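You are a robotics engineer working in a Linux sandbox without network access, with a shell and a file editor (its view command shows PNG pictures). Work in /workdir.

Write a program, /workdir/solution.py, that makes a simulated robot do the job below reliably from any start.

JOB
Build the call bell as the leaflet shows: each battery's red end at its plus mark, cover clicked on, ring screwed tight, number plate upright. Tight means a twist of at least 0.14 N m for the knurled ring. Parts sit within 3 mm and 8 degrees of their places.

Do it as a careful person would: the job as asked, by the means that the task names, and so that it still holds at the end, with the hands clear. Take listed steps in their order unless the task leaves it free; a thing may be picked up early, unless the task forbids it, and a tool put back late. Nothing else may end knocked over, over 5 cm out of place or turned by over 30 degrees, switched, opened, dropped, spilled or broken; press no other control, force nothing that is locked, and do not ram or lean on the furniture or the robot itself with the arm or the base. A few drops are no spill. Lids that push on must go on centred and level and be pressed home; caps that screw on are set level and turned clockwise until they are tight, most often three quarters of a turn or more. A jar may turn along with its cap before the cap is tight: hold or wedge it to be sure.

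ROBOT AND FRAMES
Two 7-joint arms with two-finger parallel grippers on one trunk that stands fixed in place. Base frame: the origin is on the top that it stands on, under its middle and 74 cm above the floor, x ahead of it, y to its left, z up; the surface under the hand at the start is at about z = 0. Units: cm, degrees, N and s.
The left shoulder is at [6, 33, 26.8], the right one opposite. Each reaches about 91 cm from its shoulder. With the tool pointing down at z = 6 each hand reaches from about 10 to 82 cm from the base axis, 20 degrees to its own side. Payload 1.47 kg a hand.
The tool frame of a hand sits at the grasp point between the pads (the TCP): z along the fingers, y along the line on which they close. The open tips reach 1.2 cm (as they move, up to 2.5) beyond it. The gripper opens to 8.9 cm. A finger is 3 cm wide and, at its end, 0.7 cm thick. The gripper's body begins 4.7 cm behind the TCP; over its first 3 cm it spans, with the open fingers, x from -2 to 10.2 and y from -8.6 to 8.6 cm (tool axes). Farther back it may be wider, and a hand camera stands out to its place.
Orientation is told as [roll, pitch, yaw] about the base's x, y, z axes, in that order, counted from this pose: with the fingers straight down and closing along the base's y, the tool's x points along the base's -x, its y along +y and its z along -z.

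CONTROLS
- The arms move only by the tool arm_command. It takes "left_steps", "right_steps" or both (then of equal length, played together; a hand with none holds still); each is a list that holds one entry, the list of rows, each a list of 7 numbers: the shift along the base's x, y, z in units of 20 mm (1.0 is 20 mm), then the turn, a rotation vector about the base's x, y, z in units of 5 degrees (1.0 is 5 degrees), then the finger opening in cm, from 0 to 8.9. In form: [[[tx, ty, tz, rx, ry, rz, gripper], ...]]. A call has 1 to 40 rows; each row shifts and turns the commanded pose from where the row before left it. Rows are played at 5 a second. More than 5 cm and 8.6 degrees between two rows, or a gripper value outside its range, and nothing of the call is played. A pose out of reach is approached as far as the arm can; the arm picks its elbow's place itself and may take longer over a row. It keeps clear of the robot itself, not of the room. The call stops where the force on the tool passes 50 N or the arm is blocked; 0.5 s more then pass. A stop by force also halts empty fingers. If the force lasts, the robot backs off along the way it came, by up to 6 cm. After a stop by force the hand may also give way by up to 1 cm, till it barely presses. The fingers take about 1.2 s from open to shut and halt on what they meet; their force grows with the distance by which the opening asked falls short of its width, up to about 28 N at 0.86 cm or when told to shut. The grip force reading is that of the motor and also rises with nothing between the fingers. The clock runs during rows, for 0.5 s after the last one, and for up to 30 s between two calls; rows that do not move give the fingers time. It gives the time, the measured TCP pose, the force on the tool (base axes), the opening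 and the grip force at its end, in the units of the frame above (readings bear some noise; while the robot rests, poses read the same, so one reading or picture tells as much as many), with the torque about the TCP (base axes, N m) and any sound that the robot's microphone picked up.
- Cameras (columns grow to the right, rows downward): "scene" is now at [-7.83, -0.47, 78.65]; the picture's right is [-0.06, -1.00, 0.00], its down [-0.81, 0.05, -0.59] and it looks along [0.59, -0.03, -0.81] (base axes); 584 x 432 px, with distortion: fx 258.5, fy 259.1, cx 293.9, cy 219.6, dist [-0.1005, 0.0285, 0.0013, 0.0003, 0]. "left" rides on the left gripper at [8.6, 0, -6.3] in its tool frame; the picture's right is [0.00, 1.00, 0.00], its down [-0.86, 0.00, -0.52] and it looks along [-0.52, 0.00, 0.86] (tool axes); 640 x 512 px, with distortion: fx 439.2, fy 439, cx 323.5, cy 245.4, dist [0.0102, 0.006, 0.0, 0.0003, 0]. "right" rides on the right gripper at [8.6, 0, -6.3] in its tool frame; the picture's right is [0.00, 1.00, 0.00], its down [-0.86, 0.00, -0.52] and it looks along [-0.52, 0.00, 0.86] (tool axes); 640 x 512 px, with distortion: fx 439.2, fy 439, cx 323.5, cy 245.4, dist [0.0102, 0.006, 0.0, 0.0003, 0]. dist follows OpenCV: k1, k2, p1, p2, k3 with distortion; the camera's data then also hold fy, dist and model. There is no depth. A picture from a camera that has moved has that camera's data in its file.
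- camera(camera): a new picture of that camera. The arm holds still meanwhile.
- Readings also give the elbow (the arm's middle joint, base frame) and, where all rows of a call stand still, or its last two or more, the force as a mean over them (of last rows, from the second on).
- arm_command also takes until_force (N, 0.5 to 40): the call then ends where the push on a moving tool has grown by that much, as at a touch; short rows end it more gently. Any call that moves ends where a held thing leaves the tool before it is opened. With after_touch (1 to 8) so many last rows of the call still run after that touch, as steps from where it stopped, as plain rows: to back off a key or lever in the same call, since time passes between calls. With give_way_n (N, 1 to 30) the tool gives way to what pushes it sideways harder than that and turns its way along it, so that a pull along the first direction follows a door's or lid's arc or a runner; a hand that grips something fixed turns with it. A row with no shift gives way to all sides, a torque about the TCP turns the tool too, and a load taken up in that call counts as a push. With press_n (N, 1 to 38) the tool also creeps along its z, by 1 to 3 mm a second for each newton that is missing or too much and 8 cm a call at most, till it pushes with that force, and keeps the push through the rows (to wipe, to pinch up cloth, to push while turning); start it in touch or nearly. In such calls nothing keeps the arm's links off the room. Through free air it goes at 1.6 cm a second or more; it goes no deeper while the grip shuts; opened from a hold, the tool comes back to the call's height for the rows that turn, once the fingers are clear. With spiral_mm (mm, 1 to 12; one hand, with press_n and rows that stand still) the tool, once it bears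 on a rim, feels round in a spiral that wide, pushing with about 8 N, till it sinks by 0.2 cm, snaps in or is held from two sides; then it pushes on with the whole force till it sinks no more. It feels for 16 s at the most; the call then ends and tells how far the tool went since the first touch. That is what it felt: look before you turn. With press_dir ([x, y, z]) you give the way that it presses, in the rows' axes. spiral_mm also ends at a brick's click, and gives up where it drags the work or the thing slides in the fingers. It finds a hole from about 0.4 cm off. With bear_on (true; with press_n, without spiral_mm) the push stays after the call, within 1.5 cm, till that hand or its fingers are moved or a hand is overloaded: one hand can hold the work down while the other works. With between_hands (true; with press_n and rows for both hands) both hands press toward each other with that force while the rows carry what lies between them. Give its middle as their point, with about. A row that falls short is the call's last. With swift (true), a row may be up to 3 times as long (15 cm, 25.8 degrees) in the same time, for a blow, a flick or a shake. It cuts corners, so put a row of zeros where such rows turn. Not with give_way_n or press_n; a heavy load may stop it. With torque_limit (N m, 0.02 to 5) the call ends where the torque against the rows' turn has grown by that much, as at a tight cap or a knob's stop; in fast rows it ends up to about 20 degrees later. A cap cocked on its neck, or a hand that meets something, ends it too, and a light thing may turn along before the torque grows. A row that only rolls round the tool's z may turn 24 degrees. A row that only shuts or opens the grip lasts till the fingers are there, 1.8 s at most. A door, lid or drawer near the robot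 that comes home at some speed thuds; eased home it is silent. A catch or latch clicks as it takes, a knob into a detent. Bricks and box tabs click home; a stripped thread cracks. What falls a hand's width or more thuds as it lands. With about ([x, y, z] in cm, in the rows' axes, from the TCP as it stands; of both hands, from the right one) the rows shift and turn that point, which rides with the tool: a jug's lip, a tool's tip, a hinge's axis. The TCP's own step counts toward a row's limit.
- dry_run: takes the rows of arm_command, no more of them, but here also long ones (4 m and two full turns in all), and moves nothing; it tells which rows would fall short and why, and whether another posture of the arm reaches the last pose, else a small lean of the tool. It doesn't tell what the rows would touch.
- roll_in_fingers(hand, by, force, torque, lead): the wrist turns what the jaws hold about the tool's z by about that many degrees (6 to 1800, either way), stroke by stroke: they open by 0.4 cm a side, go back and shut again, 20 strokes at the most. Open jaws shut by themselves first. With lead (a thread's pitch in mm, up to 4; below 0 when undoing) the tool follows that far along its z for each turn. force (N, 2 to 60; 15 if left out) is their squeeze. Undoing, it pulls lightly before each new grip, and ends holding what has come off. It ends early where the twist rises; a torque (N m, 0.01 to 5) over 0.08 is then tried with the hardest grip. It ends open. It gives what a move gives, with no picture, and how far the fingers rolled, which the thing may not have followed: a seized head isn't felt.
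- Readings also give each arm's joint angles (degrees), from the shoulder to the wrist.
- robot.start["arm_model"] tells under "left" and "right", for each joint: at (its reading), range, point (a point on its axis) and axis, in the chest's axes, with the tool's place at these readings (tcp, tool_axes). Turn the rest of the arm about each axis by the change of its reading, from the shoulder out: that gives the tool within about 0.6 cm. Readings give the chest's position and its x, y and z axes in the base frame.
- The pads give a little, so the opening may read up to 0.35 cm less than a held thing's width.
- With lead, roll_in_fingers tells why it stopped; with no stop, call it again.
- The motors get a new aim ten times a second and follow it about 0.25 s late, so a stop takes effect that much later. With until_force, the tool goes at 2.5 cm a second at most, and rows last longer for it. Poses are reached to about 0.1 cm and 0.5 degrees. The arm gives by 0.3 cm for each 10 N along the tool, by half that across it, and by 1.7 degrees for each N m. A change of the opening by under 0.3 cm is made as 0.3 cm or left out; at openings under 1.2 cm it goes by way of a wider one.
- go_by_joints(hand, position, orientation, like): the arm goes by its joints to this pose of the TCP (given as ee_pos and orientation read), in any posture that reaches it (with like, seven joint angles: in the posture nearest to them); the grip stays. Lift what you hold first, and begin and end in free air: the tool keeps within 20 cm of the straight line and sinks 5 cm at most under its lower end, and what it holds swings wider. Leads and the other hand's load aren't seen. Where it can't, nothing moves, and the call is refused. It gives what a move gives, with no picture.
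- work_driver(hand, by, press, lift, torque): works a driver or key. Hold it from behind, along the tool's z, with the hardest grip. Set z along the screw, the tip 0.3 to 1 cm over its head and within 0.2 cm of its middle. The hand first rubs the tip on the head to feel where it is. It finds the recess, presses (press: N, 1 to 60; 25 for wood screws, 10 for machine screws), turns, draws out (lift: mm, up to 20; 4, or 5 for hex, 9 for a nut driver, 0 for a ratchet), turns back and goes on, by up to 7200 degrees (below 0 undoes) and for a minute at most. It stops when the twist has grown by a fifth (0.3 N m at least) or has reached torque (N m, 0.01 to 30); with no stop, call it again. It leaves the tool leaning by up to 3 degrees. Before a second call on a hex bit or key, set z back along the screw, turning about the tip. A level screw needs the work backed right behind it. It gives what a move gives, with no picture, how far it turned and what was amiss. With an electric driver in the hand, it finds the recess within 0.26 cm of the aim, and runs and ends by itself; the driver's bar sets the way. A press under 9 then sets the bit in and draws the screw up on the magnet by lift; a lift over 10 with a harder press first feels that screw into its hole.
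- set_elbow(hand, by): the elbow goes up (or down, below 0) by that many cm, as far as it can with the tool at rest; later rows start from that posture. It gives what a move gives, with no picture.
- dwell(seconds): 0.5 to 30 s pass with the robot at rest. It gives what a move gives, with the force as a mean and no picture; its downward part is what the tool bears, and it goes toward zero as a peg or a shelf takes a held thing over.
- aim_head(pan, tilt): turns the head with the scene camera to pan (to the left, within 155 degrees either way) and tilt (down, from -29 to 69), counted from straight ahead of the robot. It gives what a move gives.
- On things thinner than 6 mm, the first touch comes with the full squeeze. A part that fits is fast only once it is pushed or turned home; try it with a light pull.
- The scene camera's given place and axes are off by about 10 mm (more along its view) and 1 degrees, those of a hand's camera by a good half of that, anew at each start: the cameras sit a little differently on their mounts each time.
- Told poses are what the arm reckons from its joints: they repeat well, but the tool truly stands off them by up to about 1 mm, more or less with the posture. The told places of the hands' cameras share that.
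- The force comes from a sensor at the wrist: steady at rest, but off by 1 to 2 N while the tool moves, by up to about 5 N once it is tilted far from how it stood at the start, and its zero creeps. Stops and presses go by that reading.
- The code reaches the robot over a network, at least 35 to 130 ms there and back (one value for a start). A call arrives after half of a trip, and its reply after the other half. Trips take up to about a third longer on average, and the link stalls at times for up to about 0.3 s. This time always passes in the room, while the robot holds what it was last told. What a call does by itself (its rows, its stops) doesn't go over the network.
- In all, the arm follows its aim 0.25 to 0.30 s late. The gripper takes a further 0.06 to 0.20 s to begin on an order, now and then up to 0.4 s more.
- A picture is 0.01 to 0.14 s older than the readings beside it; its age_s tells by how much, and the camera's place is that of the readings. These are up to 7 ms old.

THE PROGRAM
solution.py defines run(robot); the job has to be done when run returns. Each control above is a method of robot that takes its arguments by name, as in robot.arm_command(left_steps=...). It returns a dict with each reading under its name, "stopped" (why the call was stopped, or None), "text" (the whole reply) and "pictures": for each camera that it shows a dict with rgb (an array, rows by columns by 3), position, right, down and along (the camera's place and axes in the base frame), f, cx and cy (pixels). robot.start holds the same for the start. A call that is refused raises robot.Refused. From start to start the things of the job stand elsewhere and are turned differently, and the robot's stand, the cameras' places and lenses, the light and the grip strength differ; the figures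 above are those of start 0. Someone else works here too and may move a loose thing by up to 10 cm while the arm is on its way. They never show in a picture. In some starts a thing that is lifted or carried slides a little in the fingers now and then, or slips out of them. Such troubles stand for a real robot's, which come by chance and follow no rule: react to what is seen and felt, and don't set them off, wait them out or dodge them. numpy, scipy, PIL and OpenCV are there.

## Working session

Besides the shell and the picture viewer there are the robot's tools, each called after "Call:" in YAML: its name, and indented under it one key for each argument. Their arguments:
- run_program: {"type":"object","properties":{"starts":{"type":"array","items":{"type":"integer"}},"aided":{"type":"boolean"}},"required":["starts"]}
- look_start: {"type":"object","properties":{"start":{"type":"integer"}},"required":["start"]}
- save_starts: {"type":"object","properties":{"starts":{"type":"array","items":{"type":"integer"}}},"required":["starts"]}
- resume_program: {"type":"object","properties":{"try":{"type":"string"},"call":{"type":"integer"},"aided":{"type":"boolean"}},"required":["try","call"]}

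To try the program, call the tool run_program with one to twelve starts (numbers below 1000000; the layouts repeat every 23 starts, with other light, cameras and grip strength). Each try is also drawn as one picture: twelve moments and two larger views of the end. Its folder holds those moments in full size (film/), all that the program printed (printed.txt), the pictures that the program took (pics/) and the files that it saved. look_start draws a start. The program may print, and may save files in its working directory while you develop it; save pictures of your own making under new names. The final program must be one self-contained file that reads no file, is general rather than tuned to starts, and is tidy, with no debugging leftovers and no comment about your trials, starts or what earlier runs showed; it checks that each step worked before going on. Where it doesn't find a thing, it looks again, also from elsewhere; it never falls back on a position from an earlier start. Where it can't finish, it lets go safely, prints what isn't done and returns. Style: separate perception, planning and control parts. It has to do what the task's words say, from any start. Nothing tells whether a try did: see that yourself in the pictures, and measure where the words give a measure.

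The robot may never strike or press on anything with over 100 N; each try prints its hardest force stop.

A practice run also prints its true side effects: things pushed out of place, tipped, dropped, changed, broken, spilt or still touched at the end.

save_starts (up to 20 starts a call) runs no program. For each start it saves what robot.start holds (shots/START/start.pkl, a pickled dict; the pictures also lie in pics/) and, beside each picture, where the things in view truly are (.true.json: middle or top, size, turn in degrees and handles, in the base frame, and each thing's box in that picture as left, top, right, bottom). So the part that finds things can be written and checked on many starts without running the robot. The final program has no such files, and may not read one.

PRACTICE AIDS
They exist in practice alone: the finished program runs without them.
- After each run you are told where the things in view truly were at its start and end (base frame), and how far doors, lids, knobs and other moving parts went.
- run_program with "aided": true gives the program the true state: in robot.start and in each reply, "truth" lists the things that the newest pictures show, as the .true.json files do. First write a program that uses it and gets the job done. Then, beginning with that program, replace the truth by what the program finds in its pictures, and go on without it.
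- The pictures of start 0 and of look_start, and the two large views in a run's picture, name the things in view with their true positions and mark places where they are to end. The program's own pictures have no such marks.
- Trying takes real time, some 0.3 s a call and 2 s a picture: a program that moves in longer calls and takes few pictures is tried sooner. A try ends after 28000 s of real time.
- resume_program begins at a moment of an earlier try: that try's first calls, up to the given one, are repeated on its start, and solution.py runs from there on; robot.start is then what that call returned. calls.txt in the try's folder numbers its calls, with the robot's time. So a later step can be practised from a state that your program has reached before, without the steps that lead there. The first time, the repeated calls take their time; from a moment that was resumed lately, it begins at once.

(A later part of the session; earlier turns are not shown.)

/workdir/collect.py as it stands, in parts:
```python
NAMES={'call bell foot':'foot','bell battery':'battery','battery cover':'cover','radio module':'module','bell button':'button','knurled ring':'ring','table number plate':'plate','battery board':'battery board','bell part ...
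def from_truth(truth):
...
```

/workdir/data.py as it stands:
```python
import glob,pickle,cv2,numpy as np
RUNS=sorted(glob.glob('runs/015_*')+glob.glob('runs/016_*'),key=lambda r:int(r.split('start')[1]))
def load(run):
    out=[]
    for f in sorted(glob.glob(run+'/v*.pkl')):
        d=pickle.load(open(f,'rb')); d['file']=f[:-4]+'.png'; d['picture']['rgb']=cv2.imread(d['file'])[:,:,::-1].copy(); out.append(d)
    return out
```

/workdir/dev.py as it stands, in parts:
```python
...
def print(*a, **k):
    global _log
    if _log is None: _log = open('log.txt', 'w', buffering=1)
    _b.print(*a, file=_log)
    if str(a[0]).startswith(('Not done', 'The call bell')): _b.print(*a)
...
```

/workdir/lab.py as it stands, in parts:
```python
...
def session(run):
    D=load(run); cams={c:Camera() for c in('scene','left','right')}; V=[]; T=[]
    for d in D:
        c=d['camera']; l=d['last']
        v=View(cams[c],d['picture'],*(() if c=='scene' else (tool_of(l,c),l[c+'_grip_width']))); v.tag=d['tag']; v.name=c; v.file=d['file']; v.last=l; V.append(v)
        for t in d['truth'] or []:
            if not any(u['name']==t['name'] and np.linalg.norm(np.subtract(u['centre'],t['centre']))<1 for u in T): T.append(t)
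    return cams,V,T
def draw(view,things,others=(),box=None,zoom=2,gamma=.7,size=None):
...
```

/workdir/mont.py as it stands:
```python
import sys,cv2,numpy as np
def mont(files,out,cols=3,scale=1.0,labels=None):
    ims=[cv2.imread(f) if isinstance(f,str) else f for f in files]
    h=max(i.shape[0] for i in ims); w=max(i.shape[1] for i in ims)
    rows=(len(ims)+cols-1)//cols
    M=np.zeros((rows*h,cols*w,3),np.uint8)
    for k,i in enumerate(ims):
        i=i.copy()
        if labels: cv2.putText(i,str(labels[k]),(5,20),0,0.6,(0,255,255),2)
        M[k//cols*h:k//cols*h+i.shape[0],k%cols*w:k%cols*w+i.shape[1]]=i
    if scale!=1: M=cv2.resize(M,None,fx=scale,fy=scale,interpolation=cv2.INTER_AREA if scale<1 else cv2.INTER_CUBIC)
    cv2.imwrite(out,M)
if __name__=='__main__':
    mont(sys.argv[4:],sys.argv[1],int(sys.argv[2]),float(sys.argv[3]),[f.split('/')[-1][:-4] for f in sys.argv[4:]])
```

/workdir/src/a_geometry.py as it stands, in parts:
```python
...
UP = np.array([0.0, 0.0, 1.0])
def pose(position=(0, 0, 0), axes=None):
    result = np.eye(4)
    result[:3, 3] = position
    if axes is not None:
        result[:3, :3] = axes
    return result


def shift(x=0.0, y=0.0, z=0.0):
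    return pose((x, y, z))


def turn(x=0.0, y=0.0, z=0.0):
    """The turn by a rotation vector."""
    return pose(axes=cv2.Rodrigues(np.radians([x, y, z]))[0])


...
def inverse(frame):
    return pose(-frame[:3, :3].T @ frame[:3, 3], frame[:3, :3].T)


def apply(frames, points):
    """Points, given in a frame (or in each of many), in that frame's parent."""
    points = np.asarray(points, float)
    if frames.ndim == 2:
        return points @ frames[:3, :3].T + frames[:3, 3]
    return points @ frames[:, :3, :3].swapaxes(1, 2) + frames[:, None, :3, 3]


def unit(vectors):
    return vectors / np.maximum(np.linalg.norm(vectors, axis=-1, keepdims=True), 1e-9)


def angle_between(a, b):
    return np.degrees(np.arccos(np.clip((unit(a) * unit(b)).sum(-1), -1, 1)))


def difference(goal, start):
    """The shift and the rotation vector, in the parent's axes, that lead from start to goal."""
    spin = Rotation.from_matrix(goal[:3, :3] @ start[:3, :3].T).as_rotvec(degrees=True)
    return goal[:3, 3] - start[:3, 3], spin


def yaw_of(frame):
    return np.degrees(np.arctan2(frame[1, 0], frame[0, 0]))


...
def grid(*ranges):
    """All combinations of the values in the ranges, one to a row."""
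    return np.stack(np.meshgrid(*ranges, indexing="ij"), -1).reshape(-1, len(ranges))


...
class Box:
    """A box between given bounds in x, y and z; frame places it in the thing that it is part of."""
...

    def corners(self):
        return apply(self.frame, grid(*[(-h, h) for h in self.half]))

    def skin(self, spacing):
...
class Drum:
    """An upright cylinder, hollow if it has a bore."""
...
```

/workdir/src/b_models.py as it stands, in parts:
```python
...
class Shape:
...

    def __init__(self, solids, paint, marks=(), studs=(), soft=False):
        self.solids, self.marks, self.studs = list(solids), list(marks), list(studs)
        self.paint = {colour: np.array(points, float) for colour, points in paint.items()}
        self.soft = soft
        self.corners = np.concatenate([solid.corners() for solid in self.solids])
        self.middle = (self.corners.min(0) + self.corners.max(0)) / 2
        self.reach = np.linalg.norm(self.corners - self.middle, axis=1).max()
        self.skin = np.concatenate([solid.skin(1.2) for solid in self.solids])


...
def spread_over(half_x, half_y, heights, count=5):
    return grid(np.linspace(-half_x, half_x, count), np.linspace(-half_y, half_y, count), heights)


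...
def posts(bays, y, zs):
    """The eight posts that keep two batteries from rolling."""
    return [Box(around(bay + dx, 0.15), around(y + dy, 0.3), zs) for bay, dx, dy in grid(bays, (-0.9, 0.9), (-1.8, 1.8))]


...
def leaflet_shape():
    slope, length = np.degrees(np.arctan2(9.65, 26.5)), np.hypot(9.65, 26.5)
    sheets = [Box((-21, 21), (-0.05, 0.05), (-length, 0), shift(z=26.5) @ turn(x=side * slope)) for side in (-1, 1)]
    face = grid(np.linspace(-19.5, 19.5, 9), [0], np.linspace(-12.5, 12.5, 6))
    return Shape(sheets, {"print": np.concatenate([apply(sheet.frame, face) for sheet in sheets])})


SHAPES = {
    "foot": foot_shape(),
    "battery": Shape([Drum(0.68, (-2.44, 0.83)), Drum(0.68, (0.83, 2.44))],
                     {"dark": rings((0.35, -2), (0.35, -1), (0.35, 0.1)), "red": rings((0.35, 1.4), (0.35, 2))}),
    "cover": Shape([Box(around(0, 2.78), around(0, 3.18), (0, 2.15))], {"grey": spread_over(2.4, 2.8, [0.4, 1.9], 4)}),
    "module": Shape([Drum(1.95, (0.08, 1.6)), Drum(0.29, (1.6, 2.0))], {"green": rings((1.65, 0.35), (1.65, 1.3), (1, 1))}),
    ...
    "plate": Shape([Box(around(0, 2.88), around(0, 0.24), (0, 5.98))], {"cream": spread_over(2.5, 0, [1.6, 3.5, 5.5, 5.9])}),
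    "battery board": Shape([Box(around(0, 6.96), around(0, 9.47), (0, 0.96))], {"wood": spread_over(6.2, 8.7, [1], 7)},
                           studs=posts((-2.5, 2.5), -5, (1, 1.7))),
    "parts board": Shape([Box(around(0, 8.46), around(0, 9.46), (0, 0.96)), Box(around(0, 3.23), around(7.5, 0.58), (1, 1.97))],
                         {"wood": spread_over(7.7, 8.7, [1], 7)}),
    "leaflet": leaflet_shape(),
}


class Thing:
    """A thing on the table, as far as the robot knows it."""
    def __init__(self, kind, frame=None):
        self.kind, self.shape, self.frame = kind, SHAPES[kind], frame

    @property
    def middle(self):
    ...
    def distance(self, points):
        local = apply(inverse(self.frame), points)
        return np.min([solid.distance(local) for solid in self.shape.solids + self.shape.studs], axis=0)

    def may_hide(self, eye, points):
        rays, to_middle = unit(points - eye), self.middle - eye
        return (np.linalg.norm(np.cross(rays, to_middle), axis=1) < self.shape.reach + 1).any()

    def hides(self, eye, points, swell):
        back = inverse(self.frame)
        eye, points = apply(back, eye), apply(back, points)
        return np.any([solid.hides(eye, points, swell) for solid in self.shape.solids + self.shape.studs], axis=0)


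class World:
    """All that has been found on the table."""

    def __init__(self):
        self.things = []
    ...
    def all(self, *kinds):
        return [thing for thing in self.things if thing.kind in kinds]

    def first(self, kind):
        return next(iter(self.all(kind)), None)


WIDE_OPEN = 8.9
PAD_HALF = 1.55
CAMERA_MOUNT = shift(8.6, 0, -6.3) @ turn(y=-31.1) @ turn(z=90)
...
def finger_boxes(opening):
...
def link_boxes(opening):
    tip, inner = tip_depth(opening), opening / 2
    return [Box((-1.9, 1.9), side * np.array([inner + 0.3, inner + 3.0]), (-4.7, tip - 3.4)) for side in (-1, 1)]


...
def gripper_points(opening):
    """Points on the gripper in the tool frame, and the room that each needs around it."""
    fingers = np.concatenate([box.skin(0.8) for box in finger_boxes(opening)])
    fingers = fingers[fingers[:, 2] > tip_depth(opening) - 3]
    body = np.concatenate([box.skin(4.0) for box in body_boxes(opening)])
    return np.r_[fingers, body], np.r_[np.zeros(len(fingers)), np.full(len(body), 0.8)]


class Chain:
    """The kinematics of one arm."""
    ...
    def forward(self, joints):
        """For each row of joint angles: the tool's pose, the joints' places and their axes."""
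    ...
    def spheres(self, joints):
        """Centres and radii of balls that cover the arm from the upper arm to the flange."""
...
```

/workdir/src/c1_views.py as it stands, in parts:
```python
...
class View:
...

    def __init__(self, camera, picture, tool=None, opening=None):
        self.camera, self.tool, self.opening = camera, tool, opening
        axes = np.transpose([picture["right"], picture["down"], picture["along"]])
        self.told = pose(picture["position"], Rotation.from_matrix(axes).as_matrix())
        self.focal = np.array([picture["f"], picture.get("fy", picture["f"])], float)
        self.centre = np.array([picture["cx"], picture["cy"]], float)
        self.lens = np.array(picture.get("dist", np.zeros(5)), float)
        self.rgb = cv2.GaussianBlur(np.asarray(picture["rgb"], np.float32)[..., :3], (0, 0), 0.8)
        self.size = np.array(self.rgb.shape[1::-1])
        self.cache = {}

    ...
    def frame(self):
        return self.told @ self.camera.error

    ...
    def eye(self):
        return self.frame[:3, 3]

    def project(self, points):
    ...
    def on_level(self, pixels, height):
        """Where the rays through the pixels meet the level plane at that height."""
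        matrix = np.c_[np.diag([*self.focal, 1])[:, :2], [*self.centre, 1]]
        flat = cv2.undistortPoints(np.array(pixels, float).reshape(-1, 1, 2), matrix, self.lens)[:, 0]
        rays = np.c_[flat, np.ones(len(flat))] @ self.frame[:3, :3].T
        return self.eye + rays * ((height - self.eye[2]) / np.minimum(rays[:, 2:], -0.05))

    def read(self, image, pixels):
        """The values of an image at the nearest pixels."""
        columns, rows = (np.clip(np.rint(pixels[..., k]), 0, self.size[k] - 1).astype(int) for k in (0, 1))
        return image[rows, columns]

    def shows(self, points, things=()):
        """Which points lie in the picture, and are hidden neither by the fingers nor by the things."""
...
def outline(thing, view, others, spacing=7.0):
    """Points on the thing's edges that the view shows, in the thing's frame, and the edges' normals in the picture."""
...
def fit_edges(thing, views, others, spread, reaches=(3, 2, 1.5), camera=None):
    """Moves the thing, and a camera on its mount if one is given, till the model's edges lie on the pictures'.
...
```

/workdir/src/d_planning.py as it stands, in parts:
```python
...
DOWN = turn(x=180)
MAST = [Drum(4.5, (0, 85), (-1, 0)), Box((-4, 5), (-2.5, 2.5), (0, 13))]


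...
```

View /workdir/v/a.png

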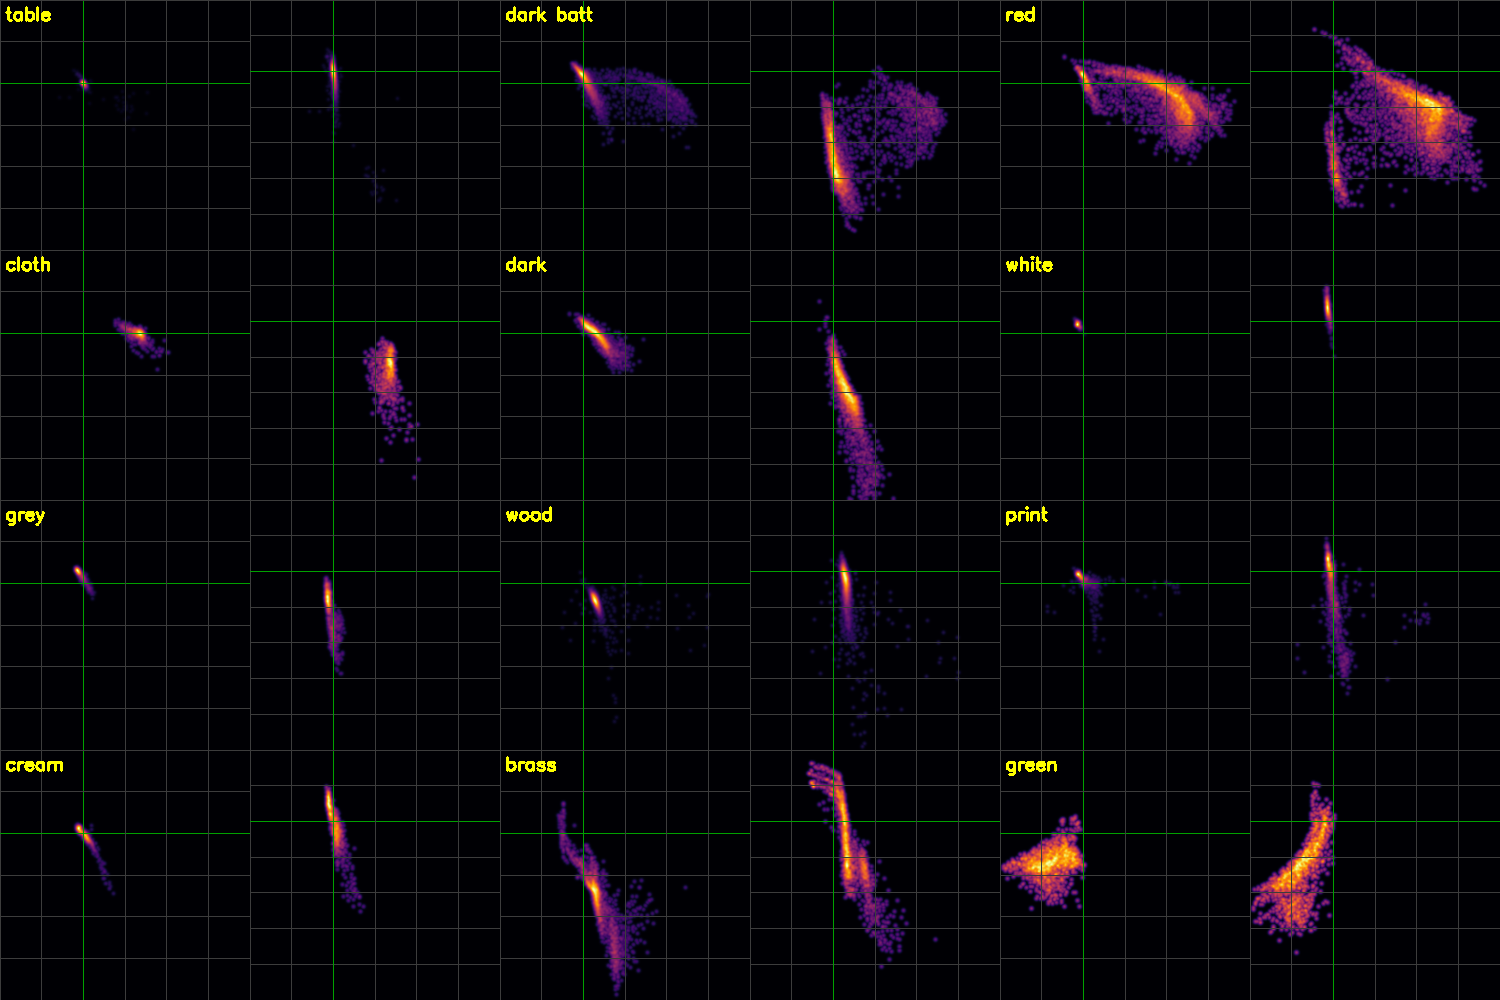

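```bash
cd /workdir && cat > src/c2_search.py <<'EOF'
# ======================================================================================
# Perception: searching the pictures for things
# ======================================================================================

def ramp(values, zero, one):
    return np.clip((values - zero) / (one - zero), 0, 1)


def tones(view):
    """Lightness, redness and blueness of each pixel, on a log scale on which the table is zero."""
    logs = np.log((view.rgb * (120 / view.camera.table).astype(np.float32) + 6) / 126)
    return 0.6 * logs[..., 0] + 0.4 * logs[..., 1], logs[..., 0] - logs[..., 1], logs[..., 2] - logs[..., 1]


def likeness(view, colour):
    """How much each pixel looks like that colour, from 0 to 1."""
    if colour not in view.cache:
        light, red, blue = tones(view)
        pale, ruddy = blue - red, red + 0.45 * blue
        view.cache[colour] = {
            "red": lambda: ramp(ruddy, 0.2, 0.4) * np.maximum(ramp(red + 0.8 * light, 0.2, 0.4), ramp(red, 0.78, 0.95)),
            "cloth": lambda: ramp(ruddy, 0.35, 0.5) * ramp(light, -1.5, -1.2) * ramp(red, 1.0, 0.85),
            "green": lambda: ramp(red, -0.05, -0.18) * ramp(blue, 0.03, -0.08) * ramp(light, 0.55, 0.35),
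            "brass": lambda: np.maximum(ramp(blue, -0.28, -0.45) * ramp(red, -0.25, -0.1) * ramp(ruddy, 0.25, 0.1),
                                        ramp(light, 0.4, 0.55) * ramp(pale, 0.1, -0.1)),
            "dark": lambda: ramp(light, -0.25, -0.7) * ramp(ruddy, 0.45, 0.3) * ramp(blue, -0.55, -0.35),
            "white": lambda: ramp(pale, 0.04, 0.12) * ramp(light, -0.4, -0.1),
            "grey": lambda: ramp(pale, 0.02, 0.14) * ramp(light, 0.1, -0.1) * ramp(light, -1.1, -0.8) * ramp(ruddy, 0.1, 0.04),
            "print": lambda: ramp(pale, 0.04, 0.11) * ramp(light, -1.0, -0.6) * ramp(ruddy, 0.1, 0.04),
            "cream": lambda: ramp(pale, -0.24, -0.12) * ramp(light, -0.8, -0.4) * ramp(ruddy, 0.15, 0.08),
            "wood": lambda: ramp(pale, -0.12, -0.24) * ramp(blue, -0.55, -0.38) * ramp(ruddy, 0.25, 0.12) * ramp(red, 0, 0.08),
        }[colour]().astype(np.float16)
    return view.cache[colour]


def edge_distances(view):
    """For eight directions of the normal, each pixel's distance from the nearest edge that runs so."""
    if "edges" not in view.cache:
        lifted = 16 * np.sqrt(view.rgb + 10)
        dx, dy = cv2.Sobel(lifted, cv2.CV_32F, 1, 0), cv2.Sobel(lifted, cv2.CV_32F, 0, 1)
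        xx, xy, yy = (dx * dx).sum(2), (dx * dy).sum(2), (dy * dy).sum(2)
        strength, direction = np.sqrt(xx + yy), 0.5 * np.arctan2(2 * xy, xx - yy)
        low = max(14.0, 2.8 * float(np.median(strength)))
        slopes = [(4 * strength * wave(direction)).astype(np.int16) for wave in (np.cos, np.sin)]
        edges = cv2.Canny(*slopes, 4 * low, 7 * low, L2gradient=True) > 0
        view.cache["edges"] = np.stack([
            np.minimum(cv2.distanceTransform(np.uint8(~(edges & (np.cos(2 * direction - k * np.pi / 4) > 0.7))), cv2.DIST_L2, 3), 60)
            for k in range(8)]).astype(np.float16)
    return view.cache["edges"]


def open_pixels(view, things):
    """The part of the picture that shows neither the robot nor one of the things."""
    mask = np.zeros(view.rgb.shape[:2], np.uint8)
    mask[2:-2, 2:-2] = 1
    bodies = [apply(thing.frame, solid.corners()) for thing in things if "board" not in thing.kind
              for solid in thing.shape.solids] + view.robot_bodies
    if view.tool is not None:
        swell = 0.1 if view.camera.calibrated else 1.0
        bodies += [apply(view.tool, box.corners(swell)) for box in finger_boxes(view.opening) + link_boxes(view.opening)]
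    for corners in bodies:
        ahead = apply(inverse(view.frame), corners)[:, 2] > 0.6
        if ahead.any():
            cv2.fillConvexPoly(mask, cv2.convexHull(np.int32(np.rint(view.project(corners[ahead])))), 0)
    return mask


def scatter(frame, pivot, values):
    """Copies of a pose, each shifted and turned about the pivot by a row of values."""
    turns = Rotation.from_rotvec(values[:, 3:], degrees=True).as_matrix()
    frames = np.tile(frame, (len(values), 1, 1))
    frames[:, :3, :3] = turns @ frame[:3, :3]
    frames[:, :3, 3] = pivot + turns @ (frame[:3, 3] - pivot) + values[:, :3]
    return frames


class Search:
    """Looks for one kind of thing in some views, leaving out what the other things hide."""

    def __init__(self, kind, views, others):
        self.kind, self.shape, self.views, self.others = kind, SHAPES[kind], views, others
        self.masks = [open_pixels(view, others) for view in views]
        self.random = np.random.default_rng(0)

    def colour_score(self, frames):
        """For each pose, how well the colours are there where the thing would have them."""
        score = 1.0
        for colour, points in self.shape.paint.items():
            hits, seen = 0.0, 0.15
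            for view, mask in zip(self.views, self.masks):
                pixels = view.project(apply(frames, points))
                visible = view.read(mask, pixels)
                hits = hits + (visible * view.read(likeness(view, colour), pixels)).mean(1, dtype=float)
                seen = seen + visible.mean(1)
            score = score * (hits / seen) ** (1 / len(self.shape.paint))
        return score

    def edge_score(self, frames, outlines, slack):
        """For each pose, the share of its outlines that lies within about slack cm of an edge."""
        hits, seen = 0.0, 0.15
        for view, mask, (points, normals) in zip(self.views, self.masks, outlines):
            if len(points):
                pixels = view.project(apply(frames, points))
                bins = np.rint(np.arctan2(normals[:, 1], normals[:, 0]) * 8 / np.pi).astype(int) % 8
                tolerance = max(1.5, slack * view.focal[0] / np.linalg.norm(frames[0, :3, 3] - view.eye))
                gaps = edge_distances(view)[(bins, *view.indices(pixels))].astype(np.float32)
                visible = view.read(mask, pixels)
                hits = hits + (visible / (1 + (gaps / tolerance) ** 2)).mean(1)
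                seen = seen + visible.mean(1)
        return hits / seen

    def outlines(self, thing):
        result = []
        for view in self.views:
            size = thing.shape.reach * view.focal[0] / np.linalg.norm(thing.middle - view.eye)
            result.append(outline(thing, view, (), np.clip(size / 7, 3, 22)))
        return result

    def score(self, thing):
        frames = thing.frame[None]
        return float(np.sqrt(self.colour_score(frames) * self.edge_score(frames, self.outlines(thing), 0.05))[0])

    def refine(self, frame, spread, rounds=12, count=160):
        """The best pose near the given one, by drawing poses ever closer around the best ones."""
        thing = Thing(self.kind, frame)
        spread = np.array(spread, float)
        covariance = np.diag(spread ** 2)
        for index in range(rounds):
            if index % 3 == 0:
                outlines = self.outlines(thing)
            values = self.random.normal(size=(count, 6)) @ np.linalg.cholesky(covariance + 1e-8 * np.eye(6)).T
            frames = scatter(thing.frame, thing.middle, values)
            slack = 0.35 * np.sqrt(covariance[0, 0] + covariance[1, 1])
            best = values[np.argsort(self.colour_score(frames) + 1.5 * self.edge_score(frames, outlines, slack))[-count // 9:]]
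            thing.frame = scatter(thing.frame, thing.middle, best.mean(0)[None])[0]
            covariance = 0.35 * covariance + 0.65 * best.T @ best / len(best)
        return thing

    def guesses(self, rests, allowed, count):
        """Likely poses, each one of the resting poses shifted and turned on the table, that lie well apart."""
        colour, points = list(self.shape.paint.items())[-1]
        frames = []
        for view, mask in zip(self.views, self.masks):
            rows, columns = np.nonzero((likeness(view, colour) > 0.5) & (mask > 0))
            if len(rows):
                chosen = self.random.integers(len(rows), size=2500)
                values = np.c_[np.zeros((2500, 5)), self.random.uniform(0, 360, 2500)]
                tries = scatter(np.eye(4), np.zeros(3), values) @ np.array(rests)[self.random.integers(len(rests), size=2500)]
                anchors = apply(tries, points[self.random.integers(len(points), size=2500)][:, None])[:, 0]
                tries[:, :2, 3] += (view.on_level(np.c_[columns, rows][chosen], anchors[:, 2:]) - anchors)[:, :2]
                frames.append(tries[allowed(tries[:, :3, 3])])
        frames = np.concatenate(frames) if frames else np.zeros((0, 4, 4))
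        scores = self.colour_score(frames) if len(frames) else np.zeros(0)
        result = []
        while len(result) < count and len(frames) and scores.max() > 0.25:
            result.append(frames[scores.argmax()])
            apart = np.linalg.norm(frames[:, :3, 3] - result[-1][:3, 3], axis=1) > 0.6 * self.shape.reach
            frames, scores = frames[apart], scores[apart]
        return result

    def find(self, rests, allowed, count=4):
        """The things of this kind that the views may show, with their scores, best first."""
        size = 0.12 * self.shape.reach + 0.3
        found = []
        for guess in self.guesses(rests, allowed, count):
            for yaw in self.shape.mistakes:
                middle = pose(apply(guess, self.shape.middle))
                thing = self.refine(middle @ turn(z=yaw) @ inverse(middle) @ guess, (size, size, 0, 0, 0, 14), 9, 110)
                found.append((self.score(thing), thing))
        return sorted(found, key=lambda pair: -pair[0])


EOF
python3 - <<'EOF'
s=open('src/c1_views.py').read()
s=s.replace('''    def __init__(self, camera, picture, tool=None, opening=None):
        self.camera, self.tool, self.opening = camera, tool, opening
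''','''    def __init__(self, camera, picture, tool=None, opening=None, robot_bodies=()):
        self.camera, self.tool, self.opening, self.robot_bodies = camera, tool, opening, list(robot_bodies)
''')
s=s.replace('''    def read(self, image, pixels):
        """The values of an image at the nearest pixels."""
        columns, rows = (np.clip(np.rint(pixels[..., k]), 0, self.size[k] - 1).astype(int) for k in (0, 1))
        return image[rows, columns]
''','''    def indices(self, pixels):
        return tuple(np.clip(pixels[..., k] + 0.5, 0, self.size[k] - 1).astype(int) for k in (1, 0))

    def read(self, image, pixels):
        """The values of an image at the nearest pixels."""
        return image[self.indices(pixels)]
''')
s=s.replace('''        local = apply(inverse(self.frame), points)
        flat = np.clip(local[..., :2] / np.maximum(local[..., 2:], 0.5), -1.6, 1.6)
        x, y = flat[..., 0], flat[..., 1]
        k1, k2, p1, p2, k3 = self.lens
        r = x * x + y * y
        skew = np.stack([2 * p1 * x * y + p2 * (r + 2 * x * x), p1 * (r + 2 * y * y) + 2 * p2 * x * y], -1)
        return (flat * (1 + r * (k1 + r * (k2 + r * k3)))[..., None] + skew) * self.focal + self.centre
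''','''        back = inverse(self.frame)
        x, y, z = back[:3, :3] @ np.reshape(points, (-1, 3)).T + back[:3, 3:]
        x, y = x / np.maximum(z, 0.5), y / np.maximum(z, 0.5)
        k1, k2, p1, p2, k3 = self.lens
        r = np.minimum(x * x + y * y, 2.5)
        gain = 1 + r * (k1 + r * (k2 + r * k3)) + 2 * np.clip(p1 * y + p2 * x, -0.01, 0.01)
        pixels = np.stack([(x * gain + p2 * r) * self.focal[0], (y * gain + p1 * r) * self.focal[1]], -1) + self.centre
        return pixels.reshape(*np.shape(points)[:-1], 2)
''')
open('src/c1_views.py','w').write(s)
s=open('src/a_geometry.py').read()
s=s.replace('''    def corners(self):
        return apply(self.frame, grid(*[(-h, h) for h in self.half]))
''','''    def corners(self, swell=0.0):
        return apply(self.frame, grid(*[(-h, h) for h in self.half + swell]))
''')
open('src/a_geometry.py','w').write(s)
s=open('src/b_models.py').read()
s=s.replace("def __init__(self, solids, paint, marks=(), studs=(), soft=False):","def __init__(self, solids, paint, marks=(), studs=(), soft=False, mistakes=(0,)):")
s=s.replace("        self.soft = soft\n","        self.soft, self.mistakes = soft, mistakes\n")
s=s.replace('''{"grey": spread_over(2.4, 2.8, [0.4, 1.9], 4)}),''','''{"grey": spread_over(2.4, 2.8, [2.15])},
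                   mistakes=(0, 30, 60, 90, 120, 150)),''')
s=s.replace("studs=posts((-2.5, 2.5), -5, (1, 1.7))),","studs=posts((-2.5, 2.5), -5, (1, 1.7)), mistakes=(0, 45, 90, 135)),")
s=s.replace('''{"wood": spread_over(7.7, 8.7, [1], 7)}),''','''{"wood": spread_over(7.7, 8.7, [1], 7)}, mistakes=range(0, 360, 45)),''')
open('src/b_models.py','w').write(s)
s=open('src/d_planning.py').read()
s=s.replace('''MAST = [Drum(4.5, (0, 85), (-1, 0)), Box((-4, 5), (-2.5, 2.5), (0, 13))]
''','')
open('src/d_planning.py','w').write(s)
s=open('src/b_models.py').read()
s=s.replace('''WIDE_OPEN = 8.9
''','''MAST = [Drum(4.5, (0, 70), (-1, 0)), Box((-4, 5), (-2.5, 2.5), (0, 13))]
WIDE_OPEN = 8.9
''')
s=s.rstrip()+'''

    def bodies(self, joints):
        """Convex heaps of points that cover the arm, with its column and its gripper."""
        centres, radii = self.spheres(joints)
        ball = unit(grid((-1, 0, 1), (-1, 0, 1), (-1, 0, 1)))
        balls = [centre + radius * ball for centre, radius in zip([self.shoulder, *centres[0]], [8, *radii])]
        hand = apply(self.forward(joints)[0][0], gripper_points(WIDE_OPEN)[0])
        return [Drum(6.5, (0, 30), self.shoulder[:2]).corners(), hand] + [np.r_[a, b] for a, b in zip(balls, balls[1:])]


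'''
open('src/b_models.py','w').write(s)
s=open('lab.py').read()
s=s.replace("V=[]; T=[]","V=[]; T=[]; st=pickle.load(open(run+'/start.pkl','rb')); ch={h:Chain(st,h) for h in('left','right')}")
s=s.replace("v.tag=d['tag']","v.robot_bodies=[b for h in ch for b in ch[h].bodies(np.array(l[h+'_joint angles']))[:1 if h==c else None]]+[m.corners() for m in MAST]; v.tag=d['tag']")
open('lab.py','w').write(s)
EOF
cat > t.py <<'EOF'
from lab import *
cal=pickle.load(open('cal.pkl','rb'))
def table(views):
    G=grid(np.arange(12,80,1.),np.arange(-15,35,1.),[0]); S=[]
    for v in views:
        u=v.project(G); S.append(v.read(v.rgb,u[v.read(open_pixels(v,[]),u)>0]))
    S=np.concatenate(S); S=S[S.sum(1)>.6*np.median(S.sum(1))]; ch=np.log(S[:,[0,2]]/S[:,1:2]); m=np.median(ch,0)
    for _ in range(6): k=np.linalg.norm(ch-m,axis=1)<.06; m=ch[k].mean(0)
    return np.median(S[k],0)
REST={'battery':[shift(z=z)@turn(x=-90) for z in(.7,1.7)]}
for r in RUNS:
    cams,V,T=session(r); w=from_truth(T)
    sv=[v for v in V if v.tag=='survey' and v.name=='left']; cams['left'].table=table(sv); cams['scene'].table=table(V[:1])
    known=[]; line=r[-7:]+' '
    for k in ['leaflet','foot','parts board','battery board','cover','module','button','ring','battery']:
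        if k=='parts board': cams['left'].error,_=cal[r,'left']; cams['left'].calibrated=True
        t0=time.time()
        S=Search(k,sv+(V[:1] if k=='leaflet' else []),known)
        res=S.find(REST.get(k,[np.eye(4)] if k in('leaflet','foot') or 'board' in k else [np.eye(4),shift(z=1)]),lambda p:(p[:,0]>-5)&(p[:,0]<100)&(abs(p[:,1])<62),2 if 'board' in k else 4)
        tr=w.all(k); n=len(tr); got=[]
        for s,t in res:
            if all(np.linalg.norm(t.middle-u.middle)>.6*t.shape.reach for _,u in got): got.append((s,t))
        line+='|%s '%k[:4]
        for s,t in got[:n]:
            u=min(tr,key=lambda u:np.linalg.norm(u.middle-t.middle)); e=np.linalg.norm((u.middle-t.middle)[:2]); a=(yaw_of(t.frame)-yaw_of(u.frame)); P=360 if k in('foot','parts board') else 180; a=(a+P/2)%P-P/2
            line+='%.2f %.1f%s '%(s,e,'' if k in('module','button','ring') else '/%.0f'%abs(a)); known.append(t)
        line+='(%.2f %.1fs)'%(got[n][0] if len(got)>n else 0,time.time()-t0)
    print(line)
EOF
python3 t.py
```

```text
_start1 |leaf 0.62 0.8/1 (0.00 1.8s)|foot 0.78 0.6/0 (0.33 0.7s)|part 0.78 0.3/0 (0.55 1.2s)|batt 0.76 0.1/1 (0.71 0.6s)|cove 0.89 0.1/0 (0.37 1.1s)|modu 0.73 0.3 (0.00 0.3s)|butt 0.91 0.2 (0.00 0.3s)|ring 0.88 0.2 (0.00 0.3s)|batt 0.86 0.1/0 0.85 0.1/0 (0.00 0.4s)
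_start2 |leaf 0.53 1.7/1 (0.39 1.2s)|foot 0.80 0.6/0 (0.17 0.5s)|part 0.70 0.1/0 (0.67 0.9s)|batt 0.76 0.1/0 (0.63 0.5s)|cove 0.75 0.1/0 (0.00 0.9s)|modu 0.70 0.2 (0.00 0.2s)|butt 0.81 0.3 (0.28 0.3s)|ring 0.87 0.1 (0.31 0.3s)|batt 0.84 0.1/0 0.83 0.1/0 (0.29 0.3s)
_start5 |leaf 0.51 2.0/0 (0.23 1.2s)|foot 0.67 0.9/0 (0.24 0.5s)|part 0.73 41.0/88 (0.67 1.1s)|batt 0.74 0.5/1 (0.65 0.7s)|cove 0.71 0.5/1 (0.34 1.1s)|modu 0.71 0.0 (0.00 0.4s)|butt 0.82 0.1 (0.36 0.5s)|ring 0.85 0.1 (0.34 0.5s)|batt 0.80 0.1/0 0.41 63.8/67 (0.00 0.5s)
_start7 |leaf 0.56 0.1/0 (0.00 1.2s)|foot 0.75 0.8/2 (0.33 0.5s)|part 0.67 0.0/0 (0.60 1.3s)|batt 0.76 0.1/0 (0.61 0.5s)|cove 0.88 0.1/0 (0.00 1.2s)|modu 0.72 0.2 (0.00 0.3s)|butt 0.77 0.1 (0.00 0.3s)|ring 0.84 0.0 (0.33 0.3s)|batt 0.86 0.2/0 0.83 0.1/1 (0.35 0.4s)
_start9 |leaf 0.63 1.8/1 (0.00 1.2s)|foot 0.72 0.3/0 (0.32 0.6s)|part 0.76 0.1/0 (0.64 1.1s)|batt 0.79 0.1/1 (0.75 0.6s)|cove 0.90 0.1/0 (0.00 1.2s)|modu 0.84 0.1 (0.00 0.3s)|butt 0.89 0.1 (0.00 0.3s)|ring 0.72 0.3 (0.46 0.3s)|batt 0.87 0.1/0 0.84 0.2/0 (0.36 0.4s)
start12 |leaf 0.71 1.1/1 (0.28 1.4s)|foot 0.78 0.4/0 (0.33 0.5s)|part 0.70 0.1/0 (0.55 1.0s)|batt 0.76 0.0/1 (0.65 0.6s)|cove 0.86 0.1/0 (0.00 1.1s)|modu 0.81 0.1 (0.00 0.3s)|butt 0.76 0.0 (0.00 0.3s)|ring 0.86 0.1 (0.00 0.4s)|batt 0.87 0.1/2 0.85 0.2/0 (0.00 0.5s)
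start13 |leaf 0.59 0.1/0 (0.00 1.1s)|foot 0.77 0.5/1 (0.38 0.5s)|part 0.69 0.2/0 (0.49 1.0s)|batt 0.72 0.3/0 (0.65 0.6s)|cove 0.80 0.3/1 (0.39 1.0s)|modu 0.69 0.1 (0.00 0.4s)|butt 0.67 0.3 (0.00 0.6s)|ring 0.78 0.1 (0.45 0.5s)|batt 0.82 0.2/1 0.76 0.2/1 (0.00 0.5s)
start14 |leaf 0.47 0.2/2 (0.33 1.6s)|foot 0.79 0.7/2 (0.19 0.7s)|part 0.72 0.0/180 (0.44 1.6s)|batt 0.68 38.7/4 (0.63 0.9s)|cove 0.83 0.1/1 (0.27 1.6s)|modu 0.81 0.1 (0.00 0.4s)|butt 0.86 0.1 (0.41 0.4s)|ring 0.79 0.1 (0.58 0.4s)|batt 0.81 0.3/0 0.77 0.1/1 (0.00 0.5s)
start18 |leaf 0.51 0.2/1 (0.00 1.3s)|foot 0.83 0.5/0 (0.31 0.5s)|part 0.65 0.0/179 (0.62 1.0s)|batt 0.72 0.1/0 (0.65 0.6s)|cove 0.86 0.1/0 (0.53 0.9s)|modu 0.85 0.1 (0.00 0.4s)|butt 0.81 0.0 (0.00 0.4s)|ring 0.83 0.1 (0.45 0.3s)|batt 0.83 0.1/0 0.79 0.2/0 (0.59 0.4s)
start22 |leaf 0.53 0.7/0 (0.00 1.4s)|foot 0.80 0.4/0 (0.24 0.6s)|part 0.71 0.3/0 (0.53 1.0s)|batt 0.70 0.2/0 (0.68 0.7s)|cove 0.79 0.2/0 (0.00 1.1s)|modu 0.76 0.3 (0.00 0.4s)|butt 0.76 0.4 (0.62 0.5s)|ring 0.85 0.4 (0.39 0.4s)|batt 0.84 0.2/0 0.82 0.3/1 (0.00 0.5s)
start24 |leaf 0.62 0.9/1 (0.00 1.2s)|foot 0.73 0.4/1 (0.33 0.6s)|part 0.73 0.1/0 (0.54 1.3s)|batt 0.76 0.0/1 (0.69 0.6s)|cove 0.86 0.0/0 (0.42 0.9s)|modu 0.78 0.1 (0.00 0.3s)|butt 0.90 0.0 (0.00 0.3s)|ring 0.88 0.0 (0.00 0.3s)|batt 0.85 0.0/0 0.85 0.1/0 (0.00 0.4s)
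start27 |leaf 0.68 0.3/1 (0.38 1.3s)|foot 0.79 0.4/0 (0.31 0.5s)|part 0.74 0.1/1 (0.66 1.1s)|batt 0.79 0.2/1 (0.69 0.6s)|cove 0.72 0.4/3 (0.00 1.1s)|modu 0.84 0.1 (0.00 0.3s)|butt 0.76 0.2 (0.00 0.4s)|ring 0.90 0.1 (0.00 0.4s)|batt 0.86 0.2/1 0.84 0.0/0 (0.00 0.6s)
```

```bash
cd /workdir && cat > src/c3_scene.py <<'EOF'
# ======================================================================================
# Perception: what stands where
# ======================================================================================

LEVELS = (0.0, 1.0)
CONVINCING = 0.55
LYING = shift(z=0.7) @ turn(x=-90)


def table_colour(views):
    """The commonest colour of the top in front of the robot."""
    spots = grid(np.arange(12.0, 80), np.arange(-30.0, 35), [0])
    samples = []
    for view in views:
        pixels = view.project(spots)
        samples.append(view.read(view.rgb, pixels[view.read(open_pixels(view, ()), pixels) > 0]) + 1)
    samples = np.concatenate(samples)
    samples = samples[samples.sum(1) > 0.6 * np.median(samples.sum(1))]
    hues = np.log(samples[:, [0, 2]] / samples[:, 1:2])
    near = cKDTree(hues).query_ball_point(hues[::10], 0.05)
    return np.median(samples[max(near, key=len)], axis=0)


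def within_reach(places):
    return (places[:, 0] > -12) & (np.linalg.norm(places[:, :2], axis=1) < 105) & (np.abs(places[:, 1]) < 68)


def rests(kind):
    """The poses in which a thing lies on the table or on a board."""
    if kind not in PARTS:
        return [np.eye(4)]
    return [shift(z=level) @ (LYING if kind == "battery" else np.eye(4)) for level in LEVELS]


def search_for(kind, views, others, allowed=within_reach):
    """The convincing finds of one kind, best first."""
    found = []
    for score, thing in Search(kind, views, others).find(rests(kind), allowed):
        if score > CONVINCING - 0.15 * (kind == "leaflet") and all(
                np.linalg.norm(thing.middle - other.middle) > 0.55 * thing.shape.reach for other in found):
            thing.score = score
            found.append(thing)
    return found


def find_boards(views, others):
    """The two boards: of all that look like one, the best two that do not overlap."""
    pairs = [(a, b) for a in search_for("battery board", views, others) + [None]
             for b in search_for("parts board", views, others) + [None]
             if a is None or b is None or np.linalg.norm(a.middle - b.middle) > 14]
    boards = [board for board in max(pairs, key=lambda pair: sum(b.score for b in pair if b)) if board]
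    for board in boards:
        fit_edges(board, views, others, (0.4, 0.4, 0.01, 0.01, 0.01, 2))
    return boards


def face_cradles(board, views, others):
    """Turns the battery board so that its posts are on the side where the pictures show them."""
    feet = np.array([stud.frame[:3, 3] for stud in board.shape.studs])
    sides = [board.frame, board.frame @ turn(z=180)]
    contrasts = []
    for frame in sides:
        points, values = apply(frame, feet), [0.0]
        for view in views:
            size = max(1, int(0.5 * view.focal[0] / np.linalg.norm(board.middle - view.eye)))
            grey = np.log(view.rgb.sum(2) + 20)
            for column, row in np.int32(view.project(points[view.shows(points, others)])):
                patch = grey[max(row - size, 0):row + size + 1, max(column - size, 0):column + size + 1]
                values.append(np.median(patch) - patch.min())
        contrasts.append(np.median(values))
    board.frame = sides[int(np.argmax(contrasts))]


def find_plate(board, views, others):
    """The plate in its stand, at either side of the parts board; the board is turned to match."""
    search = Search("plate", views, others)
    tries = []
    for side in (board.frame, board.frame @ turn(z=180)):
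        plate = search.refine(side @ shift(0, 7.5, 1.0), (0.25, 0.25, 0, 1, 1, 1.5), 6)
        plate.score = search.score(plate)
        tries.append((plate, side))
    plate, board.frame = max(tries, key=lambda pair: pair[0].score)
    return plate if plate.score > 0.45 else None


def find_cloth(views, things):
    """Points that fill the room which the red cloth may take up, or None."""
    step = 1.25
    xs, ys = np.arange(0, 115, step), np.arange(-60, 75, step)
    points = grid(xs, ys, np.arange(0.6, 13.5, step))
    votes, vetoes = np.zeros(len(points), bool), np.zeros(len(points), bool)
    for view in views:
        mask = cv2.morphologyEx(np.uint8(likeness(view, "cloth") > 0.5), cv2.MORPH_CLOSE, np.ones((11, 11)))
        pixels = view.project(points)
        shown = view.read(open_pixels(view, things), pixels) > 0
        votes |= shown & (view.read(mask, pixels) > 0)
        vetoes |= shown & (view.read(mask, pixels) == 0)
    filled = (votes & ~vetoes).reshape(len(xs), len(ys), -1)
    count, labels, stats, _ = cv2.connectedComponentsWithStats(np.uint8(filled[..., :2].any(2)))
    ground = (labels > 0) & (stats[labels, cv2.CC_STAT_AREA] * step ** 2 > 50)
    heights = 1.5 + 1.7 * step * distance_transform_edt(ground)
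    filled &= ground[..., None] & (points[:, 2].reshape(filled.shape) < heights[..., None])
    return cKDTree(points[filled.ravel()]) if filled.any() else None


def levelled(thing):
    """The thing's pose if it lies level on the table or a board, or None if it clearly does not."""
    lying = LYING if thing.kind == "battery" else np.eye(4)
    axis = thing.frame[:3, 2]
    wanted = unit(axis * (1, 1, 0)) if thing.kind == "battery" else UP
    pivot = pose(thing.middle)
    frame = pivot @ turn(*(unit(np.cross(axis, wanted)) * angle_between(axis, wanted))) @ inverse(pivot) @ thing.frame
    level = min(LEVELS, key=lambda level: abs(frame[2, 3] - lying[2, 3] - level))
    if angle_between(axis, wanted) > 7 or abs(frame[2, 3] - lying[2, 3] - level) > 0.45:
        return None
    return shift(z=level + lying[2, 3] - frame[2, 3]) @ frame


def pin_down(thing, views, others, spread=(0.5, 0.5, 0.5, 14, 14, 8)):
    """Fits a part in all its freedoms to close views, starting from its pose; returns its score."""
    search = Search(thing.kind, views, others)
    fits = []
    for scale in (1.0, 1.0, 0.3):
        fit = search.refine(thing.frame, scale * np.array(spread), 15)
        fits.append((fit_edges(fit, views, others, (0.3, 0.3, 0.3, 4, 4, 4)).mean(), fit))
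    share, best = max(fits, key=lambda pair: pair[0])
    frame = levelled(best)
    if frame is not None:
        flat = Thing(thing.kind, frame)
        if fit_edges(flat, views, others, (0.3, 0.3, 0.01, 0.05, 0.05, 3), (4, 3, 2, 1.5)).mean() > share - 0.12:
            best = flat
    thing.frame = best.frame
    return search.score(thing)


EOF
python3 - <<'EOF'
s=open('src/b_models.py').read()
s=s.replace('''    "leaflet": leaflet_shape(),
}
''','''    "leaflet": leaflet_shape(),
}
PARTS = ("battery", "cover", "module", "button", "ring", "plate")
''')
s=s.replace("        self.kind, self.shape, self.frame = kind, SHAPES[kind], frame\n","        self.kind, self.shape, self.frame = kind, SHAPES[kind], frame\n        self.score = 0.0\n")
open('src/b_models.py','w').write(s)
EOF
cat > t.py <<'EOF'
from lab import *
cal=pickle.load(open('cal.pkl','rb')); ims=[]; lab=[]
for r in RUNS:
    cams,V,T=session(r); w=from_truth(T); TT=[t for t in T if t['name'] in NAMES]; t0=time.time()
    sv=[v for v in V if v.tag=='survey' and v.name=='left']; cams['left'].table=table_colour(sv); cams['scene'].table=table_colour(V[:1])
    cams['left'].error,f=cal[r,'left']; cams['left'].calibrated=True
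    known=search_for('leaflet',sv+V[:1],[])[:1]+[Thing('foot',f)]
    bs=find_boards(sv,known); known+=bs
    for k in PARTS[:-1]: known+=search_for(k,sv,known)[:2 if k=='battery' else 1]
    W=World(); W.things=known
    pl=find_plate(W.first('parts board'),sv,known); known+=[pl] if pl else []
    face_cradles(W.first('battery board'),sv,known)
    cl=find_cloth(sv,known)
    line=r[-7:]+' cloth %d %s '%(cl.n,cl.data.mean(0).round())+' plate %.2f '%(pl.score if pl else 0)
    for b in bs:
        u=w.first(b.kind); line+='%.1f/%.0f '%(np.linalg.norm(u.middle-b.middle),abs(difference(u.frame,b.frame)[1][2]))
    line+='%.1fs\n     '%(time.time()-t0); t0=time.time()
    for t in known:
        if t.kind not in PARTS: continue
        vs=[v for v in V if v.tag==t.kind and v.name=='left' and np.linalg.norm(v.project(t.middle)-[323,210])<70]
        if not vs: continue
        oth=[o for o in known if o is not t]; s=pin_down(t,vs,oth)
        tt=min([x for x in TT if NAMES[x['name']]==t.kind],key=lambda x:np.linalg.norm(x['centre']-t.middle))
        tilt=angle_between(t.frame[:3,2],UP); tilt=abs(tilt-90) if t.kind=='battery' else tilt
        e=t.middle-tt['centre']; ttl=tt['tilt'] if t.kind!='battery' or tt['centre'][2]==1.5 else 0
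        line+='|%s %.2f %.2f z%.2f %s'%(t.kind[:3],s,np.linalg.norm(e[:2]),e[2],'' if tilt<.5 and not ttl else 't%.0f/%d '%(tilt,ttl))
        if s<.6 or abs(tilt-ttl)>4: ims+=[draw(v,[t],oth) for v in vs]; lab+=[r[-7:]]*len(vs)
    print(line,'%.1fs'%(time.time()-t0))
if ims: mont(ims[:12],'v/a.png',6,.66,lab)
EOF
python3 t.py
```

```text
_start1 cloth 1009 [97.  2.  4.]  plate 0.81 0.2/180 0.3/0 11.4s
     |bat 0.85 0.12 z-0.00 |bat 0.82 0.05 z0.01 |cov 0.85 0.09 z-0.01 |mod 0.86 0.09 z0.07 t25/25 |but 0.81 0.16 z-0.06 |rin 0.86 0.13 z-0.01 |pla 0.81 0.13 z-0.01  2.7s
_start2 cloth 1625 [41. 48.  5.]  plate 0.82 0.1/0 0.1/0 12.3s
     |mod 0.83 0.06 z0.05 t28/28 |but 0.84 0.06 z-0.03 t28/28 |rin 0.83 0.07 z-0.01 |pla 0.77 0.05 z-0.00  2.0s
_start5 cloth 1294 [39. 45.  4.]  plate 0.73 0.5/180 0.2/0 10.2s
     |mod 0.80 0.09 z-0.05 |but 0.86 0.16 z-0.07 |rin 0.85 0.12 z0.02 |pla 0.77 0.13 z-0.02  1.8s
_start7 cloth 1409 [96.  2.  4.]  plate 0.82 0.1/0 0.1/0 11.6s
     |bat 0.84 0.10 z0.00 |bat 0.83 0.06 z0.00 |cov 0.85 0.06 z-0.03 |mod 0.75 0.07 z0.04 t23/23 |but 0.87 0.08 z-0.04 t19/21 |rin 0.89 0.01 z0.01 |pla 0.83 0.10 z-0.00  2.6s
_start9 cloth 1426 [92.  7.  4.]  plate 0.84 0.1/179 0.1/0 11.4s
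     |bat 0.80 0.03 z0.01 |bat 0.83 0.14 z-0.00 |cov 0.86 0.09 z-0.03 |mod 0.82 0.12 z-0.06 |but 0.80 0.05 z-0.07 |rin 0.87 0.16 z-0.08 t21/21 |pla 0.76 0.12 z-0.01  2.7s
start12 cloth 679 [93. -7.  3.]  plate 0.77 0.1/1 0.1/0 11.3s
     |bat 0.81 0.07 z-0.00 |bat 0.84 0.11 z0.00 |cov 0.86 0.06 z-0.02 |mod 0.82 0.05 z0.02 t1/0 |but 0.84 0.13 z0.22 t13/27 |rin 0.86 0.08 z0.01 |pla 0.70 0.04 z-0.00  2.6s
start13 cloth 1099 [96. -1.  4.]  plate 0.72 0.2/180 0.1/0 11.5s
     |bat 0.80 0.06 z0.00 |bat 0.83 0.09 z0.01 |cov 0.86 0.07 z-0.02 |mod 0.87 0.06 z-0.04 t30/30 |but 0.85 0.15 z0.15 t24/29 |rin 0.78 0.03 z-0.13 t1/0 |pla 0.70 0.07 z-0.16 t2/0  2.6s
start14 cloth 769 [66. 44.  3.]  plate 0.75 0.1/0 0.0/0 10.6s
     |bat 0.83 0.12 z0.00 |cov 0.87 0.05 z-0.03 |mod 0.84 0.04 z-0.06 |but 0.85 0.04 z-0.07 |rin 0.87 0.09 z-0.01 |pla 0.82 0.06 z-0.01  2.3s
start18 cloth 828 [69. 38.  3.]  plate 0.79 0.2/0 0.0/0 10.4s
     |bat 0.89 0.12 z0.01 |bat 0.88 0.03 z0.01 |cov 0.87 0.03 z-0.03 |mod 0.77 0.11 z-0.06 |but 0.87 0.04 z-0.06 |rin 0.88 0.08 z0.00 |pla 0.82 0.04 z0.00  2.6s
start22 cloth 1059 [96.  4.  4.]  plate 0.72 0.2/180 0.3/0 11.9s
     |bat 0.86 0.16 z-0.00 |bat 0.79 0.12 z0.01 |cov 0.83 0.15 z-0.03 |mod 0.74 0.23 z-0.09 t31/32 |but 0.80 0.28 z-0.07 |rin 0.80 0.29 z-0.01 |pla 0.72 0.68 z-0.68 t12/0  2.8s
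start24 cloth 919 [97.  3.  4.]  plate 0.75 0.1/179 0.1/0 12.6s
     |bat 0.81 0.02 z0.01 |bat 0.85 0.02 z-0.00 |cov 0.86 0.02 z-0.03 |mod 0.86 0.07 z-0.01 t25/25 |but 0.77 0.06 z-0.06 |rin 0.84 0.07 z-0.09 |pla 0.74 0.04 z-0.11  2.8s
start27 cloth 1797 [86. -3.  4.]  plate 0.82 0.1/0 0.0/1 12.4s
     |bat 0.83 0.06 z0.00 |bat 0.80 0.03 z0.08 t1/0 |cov 0.80 0.06 z-0.03 t10/10 |mod 0.83 0.09 z-0.06 |but 0.87 0.07 z0.05 t28/26 |rin 0.88 0.03 z0.01 |pla 0.74 0.02 z-0.01  2.5s
```

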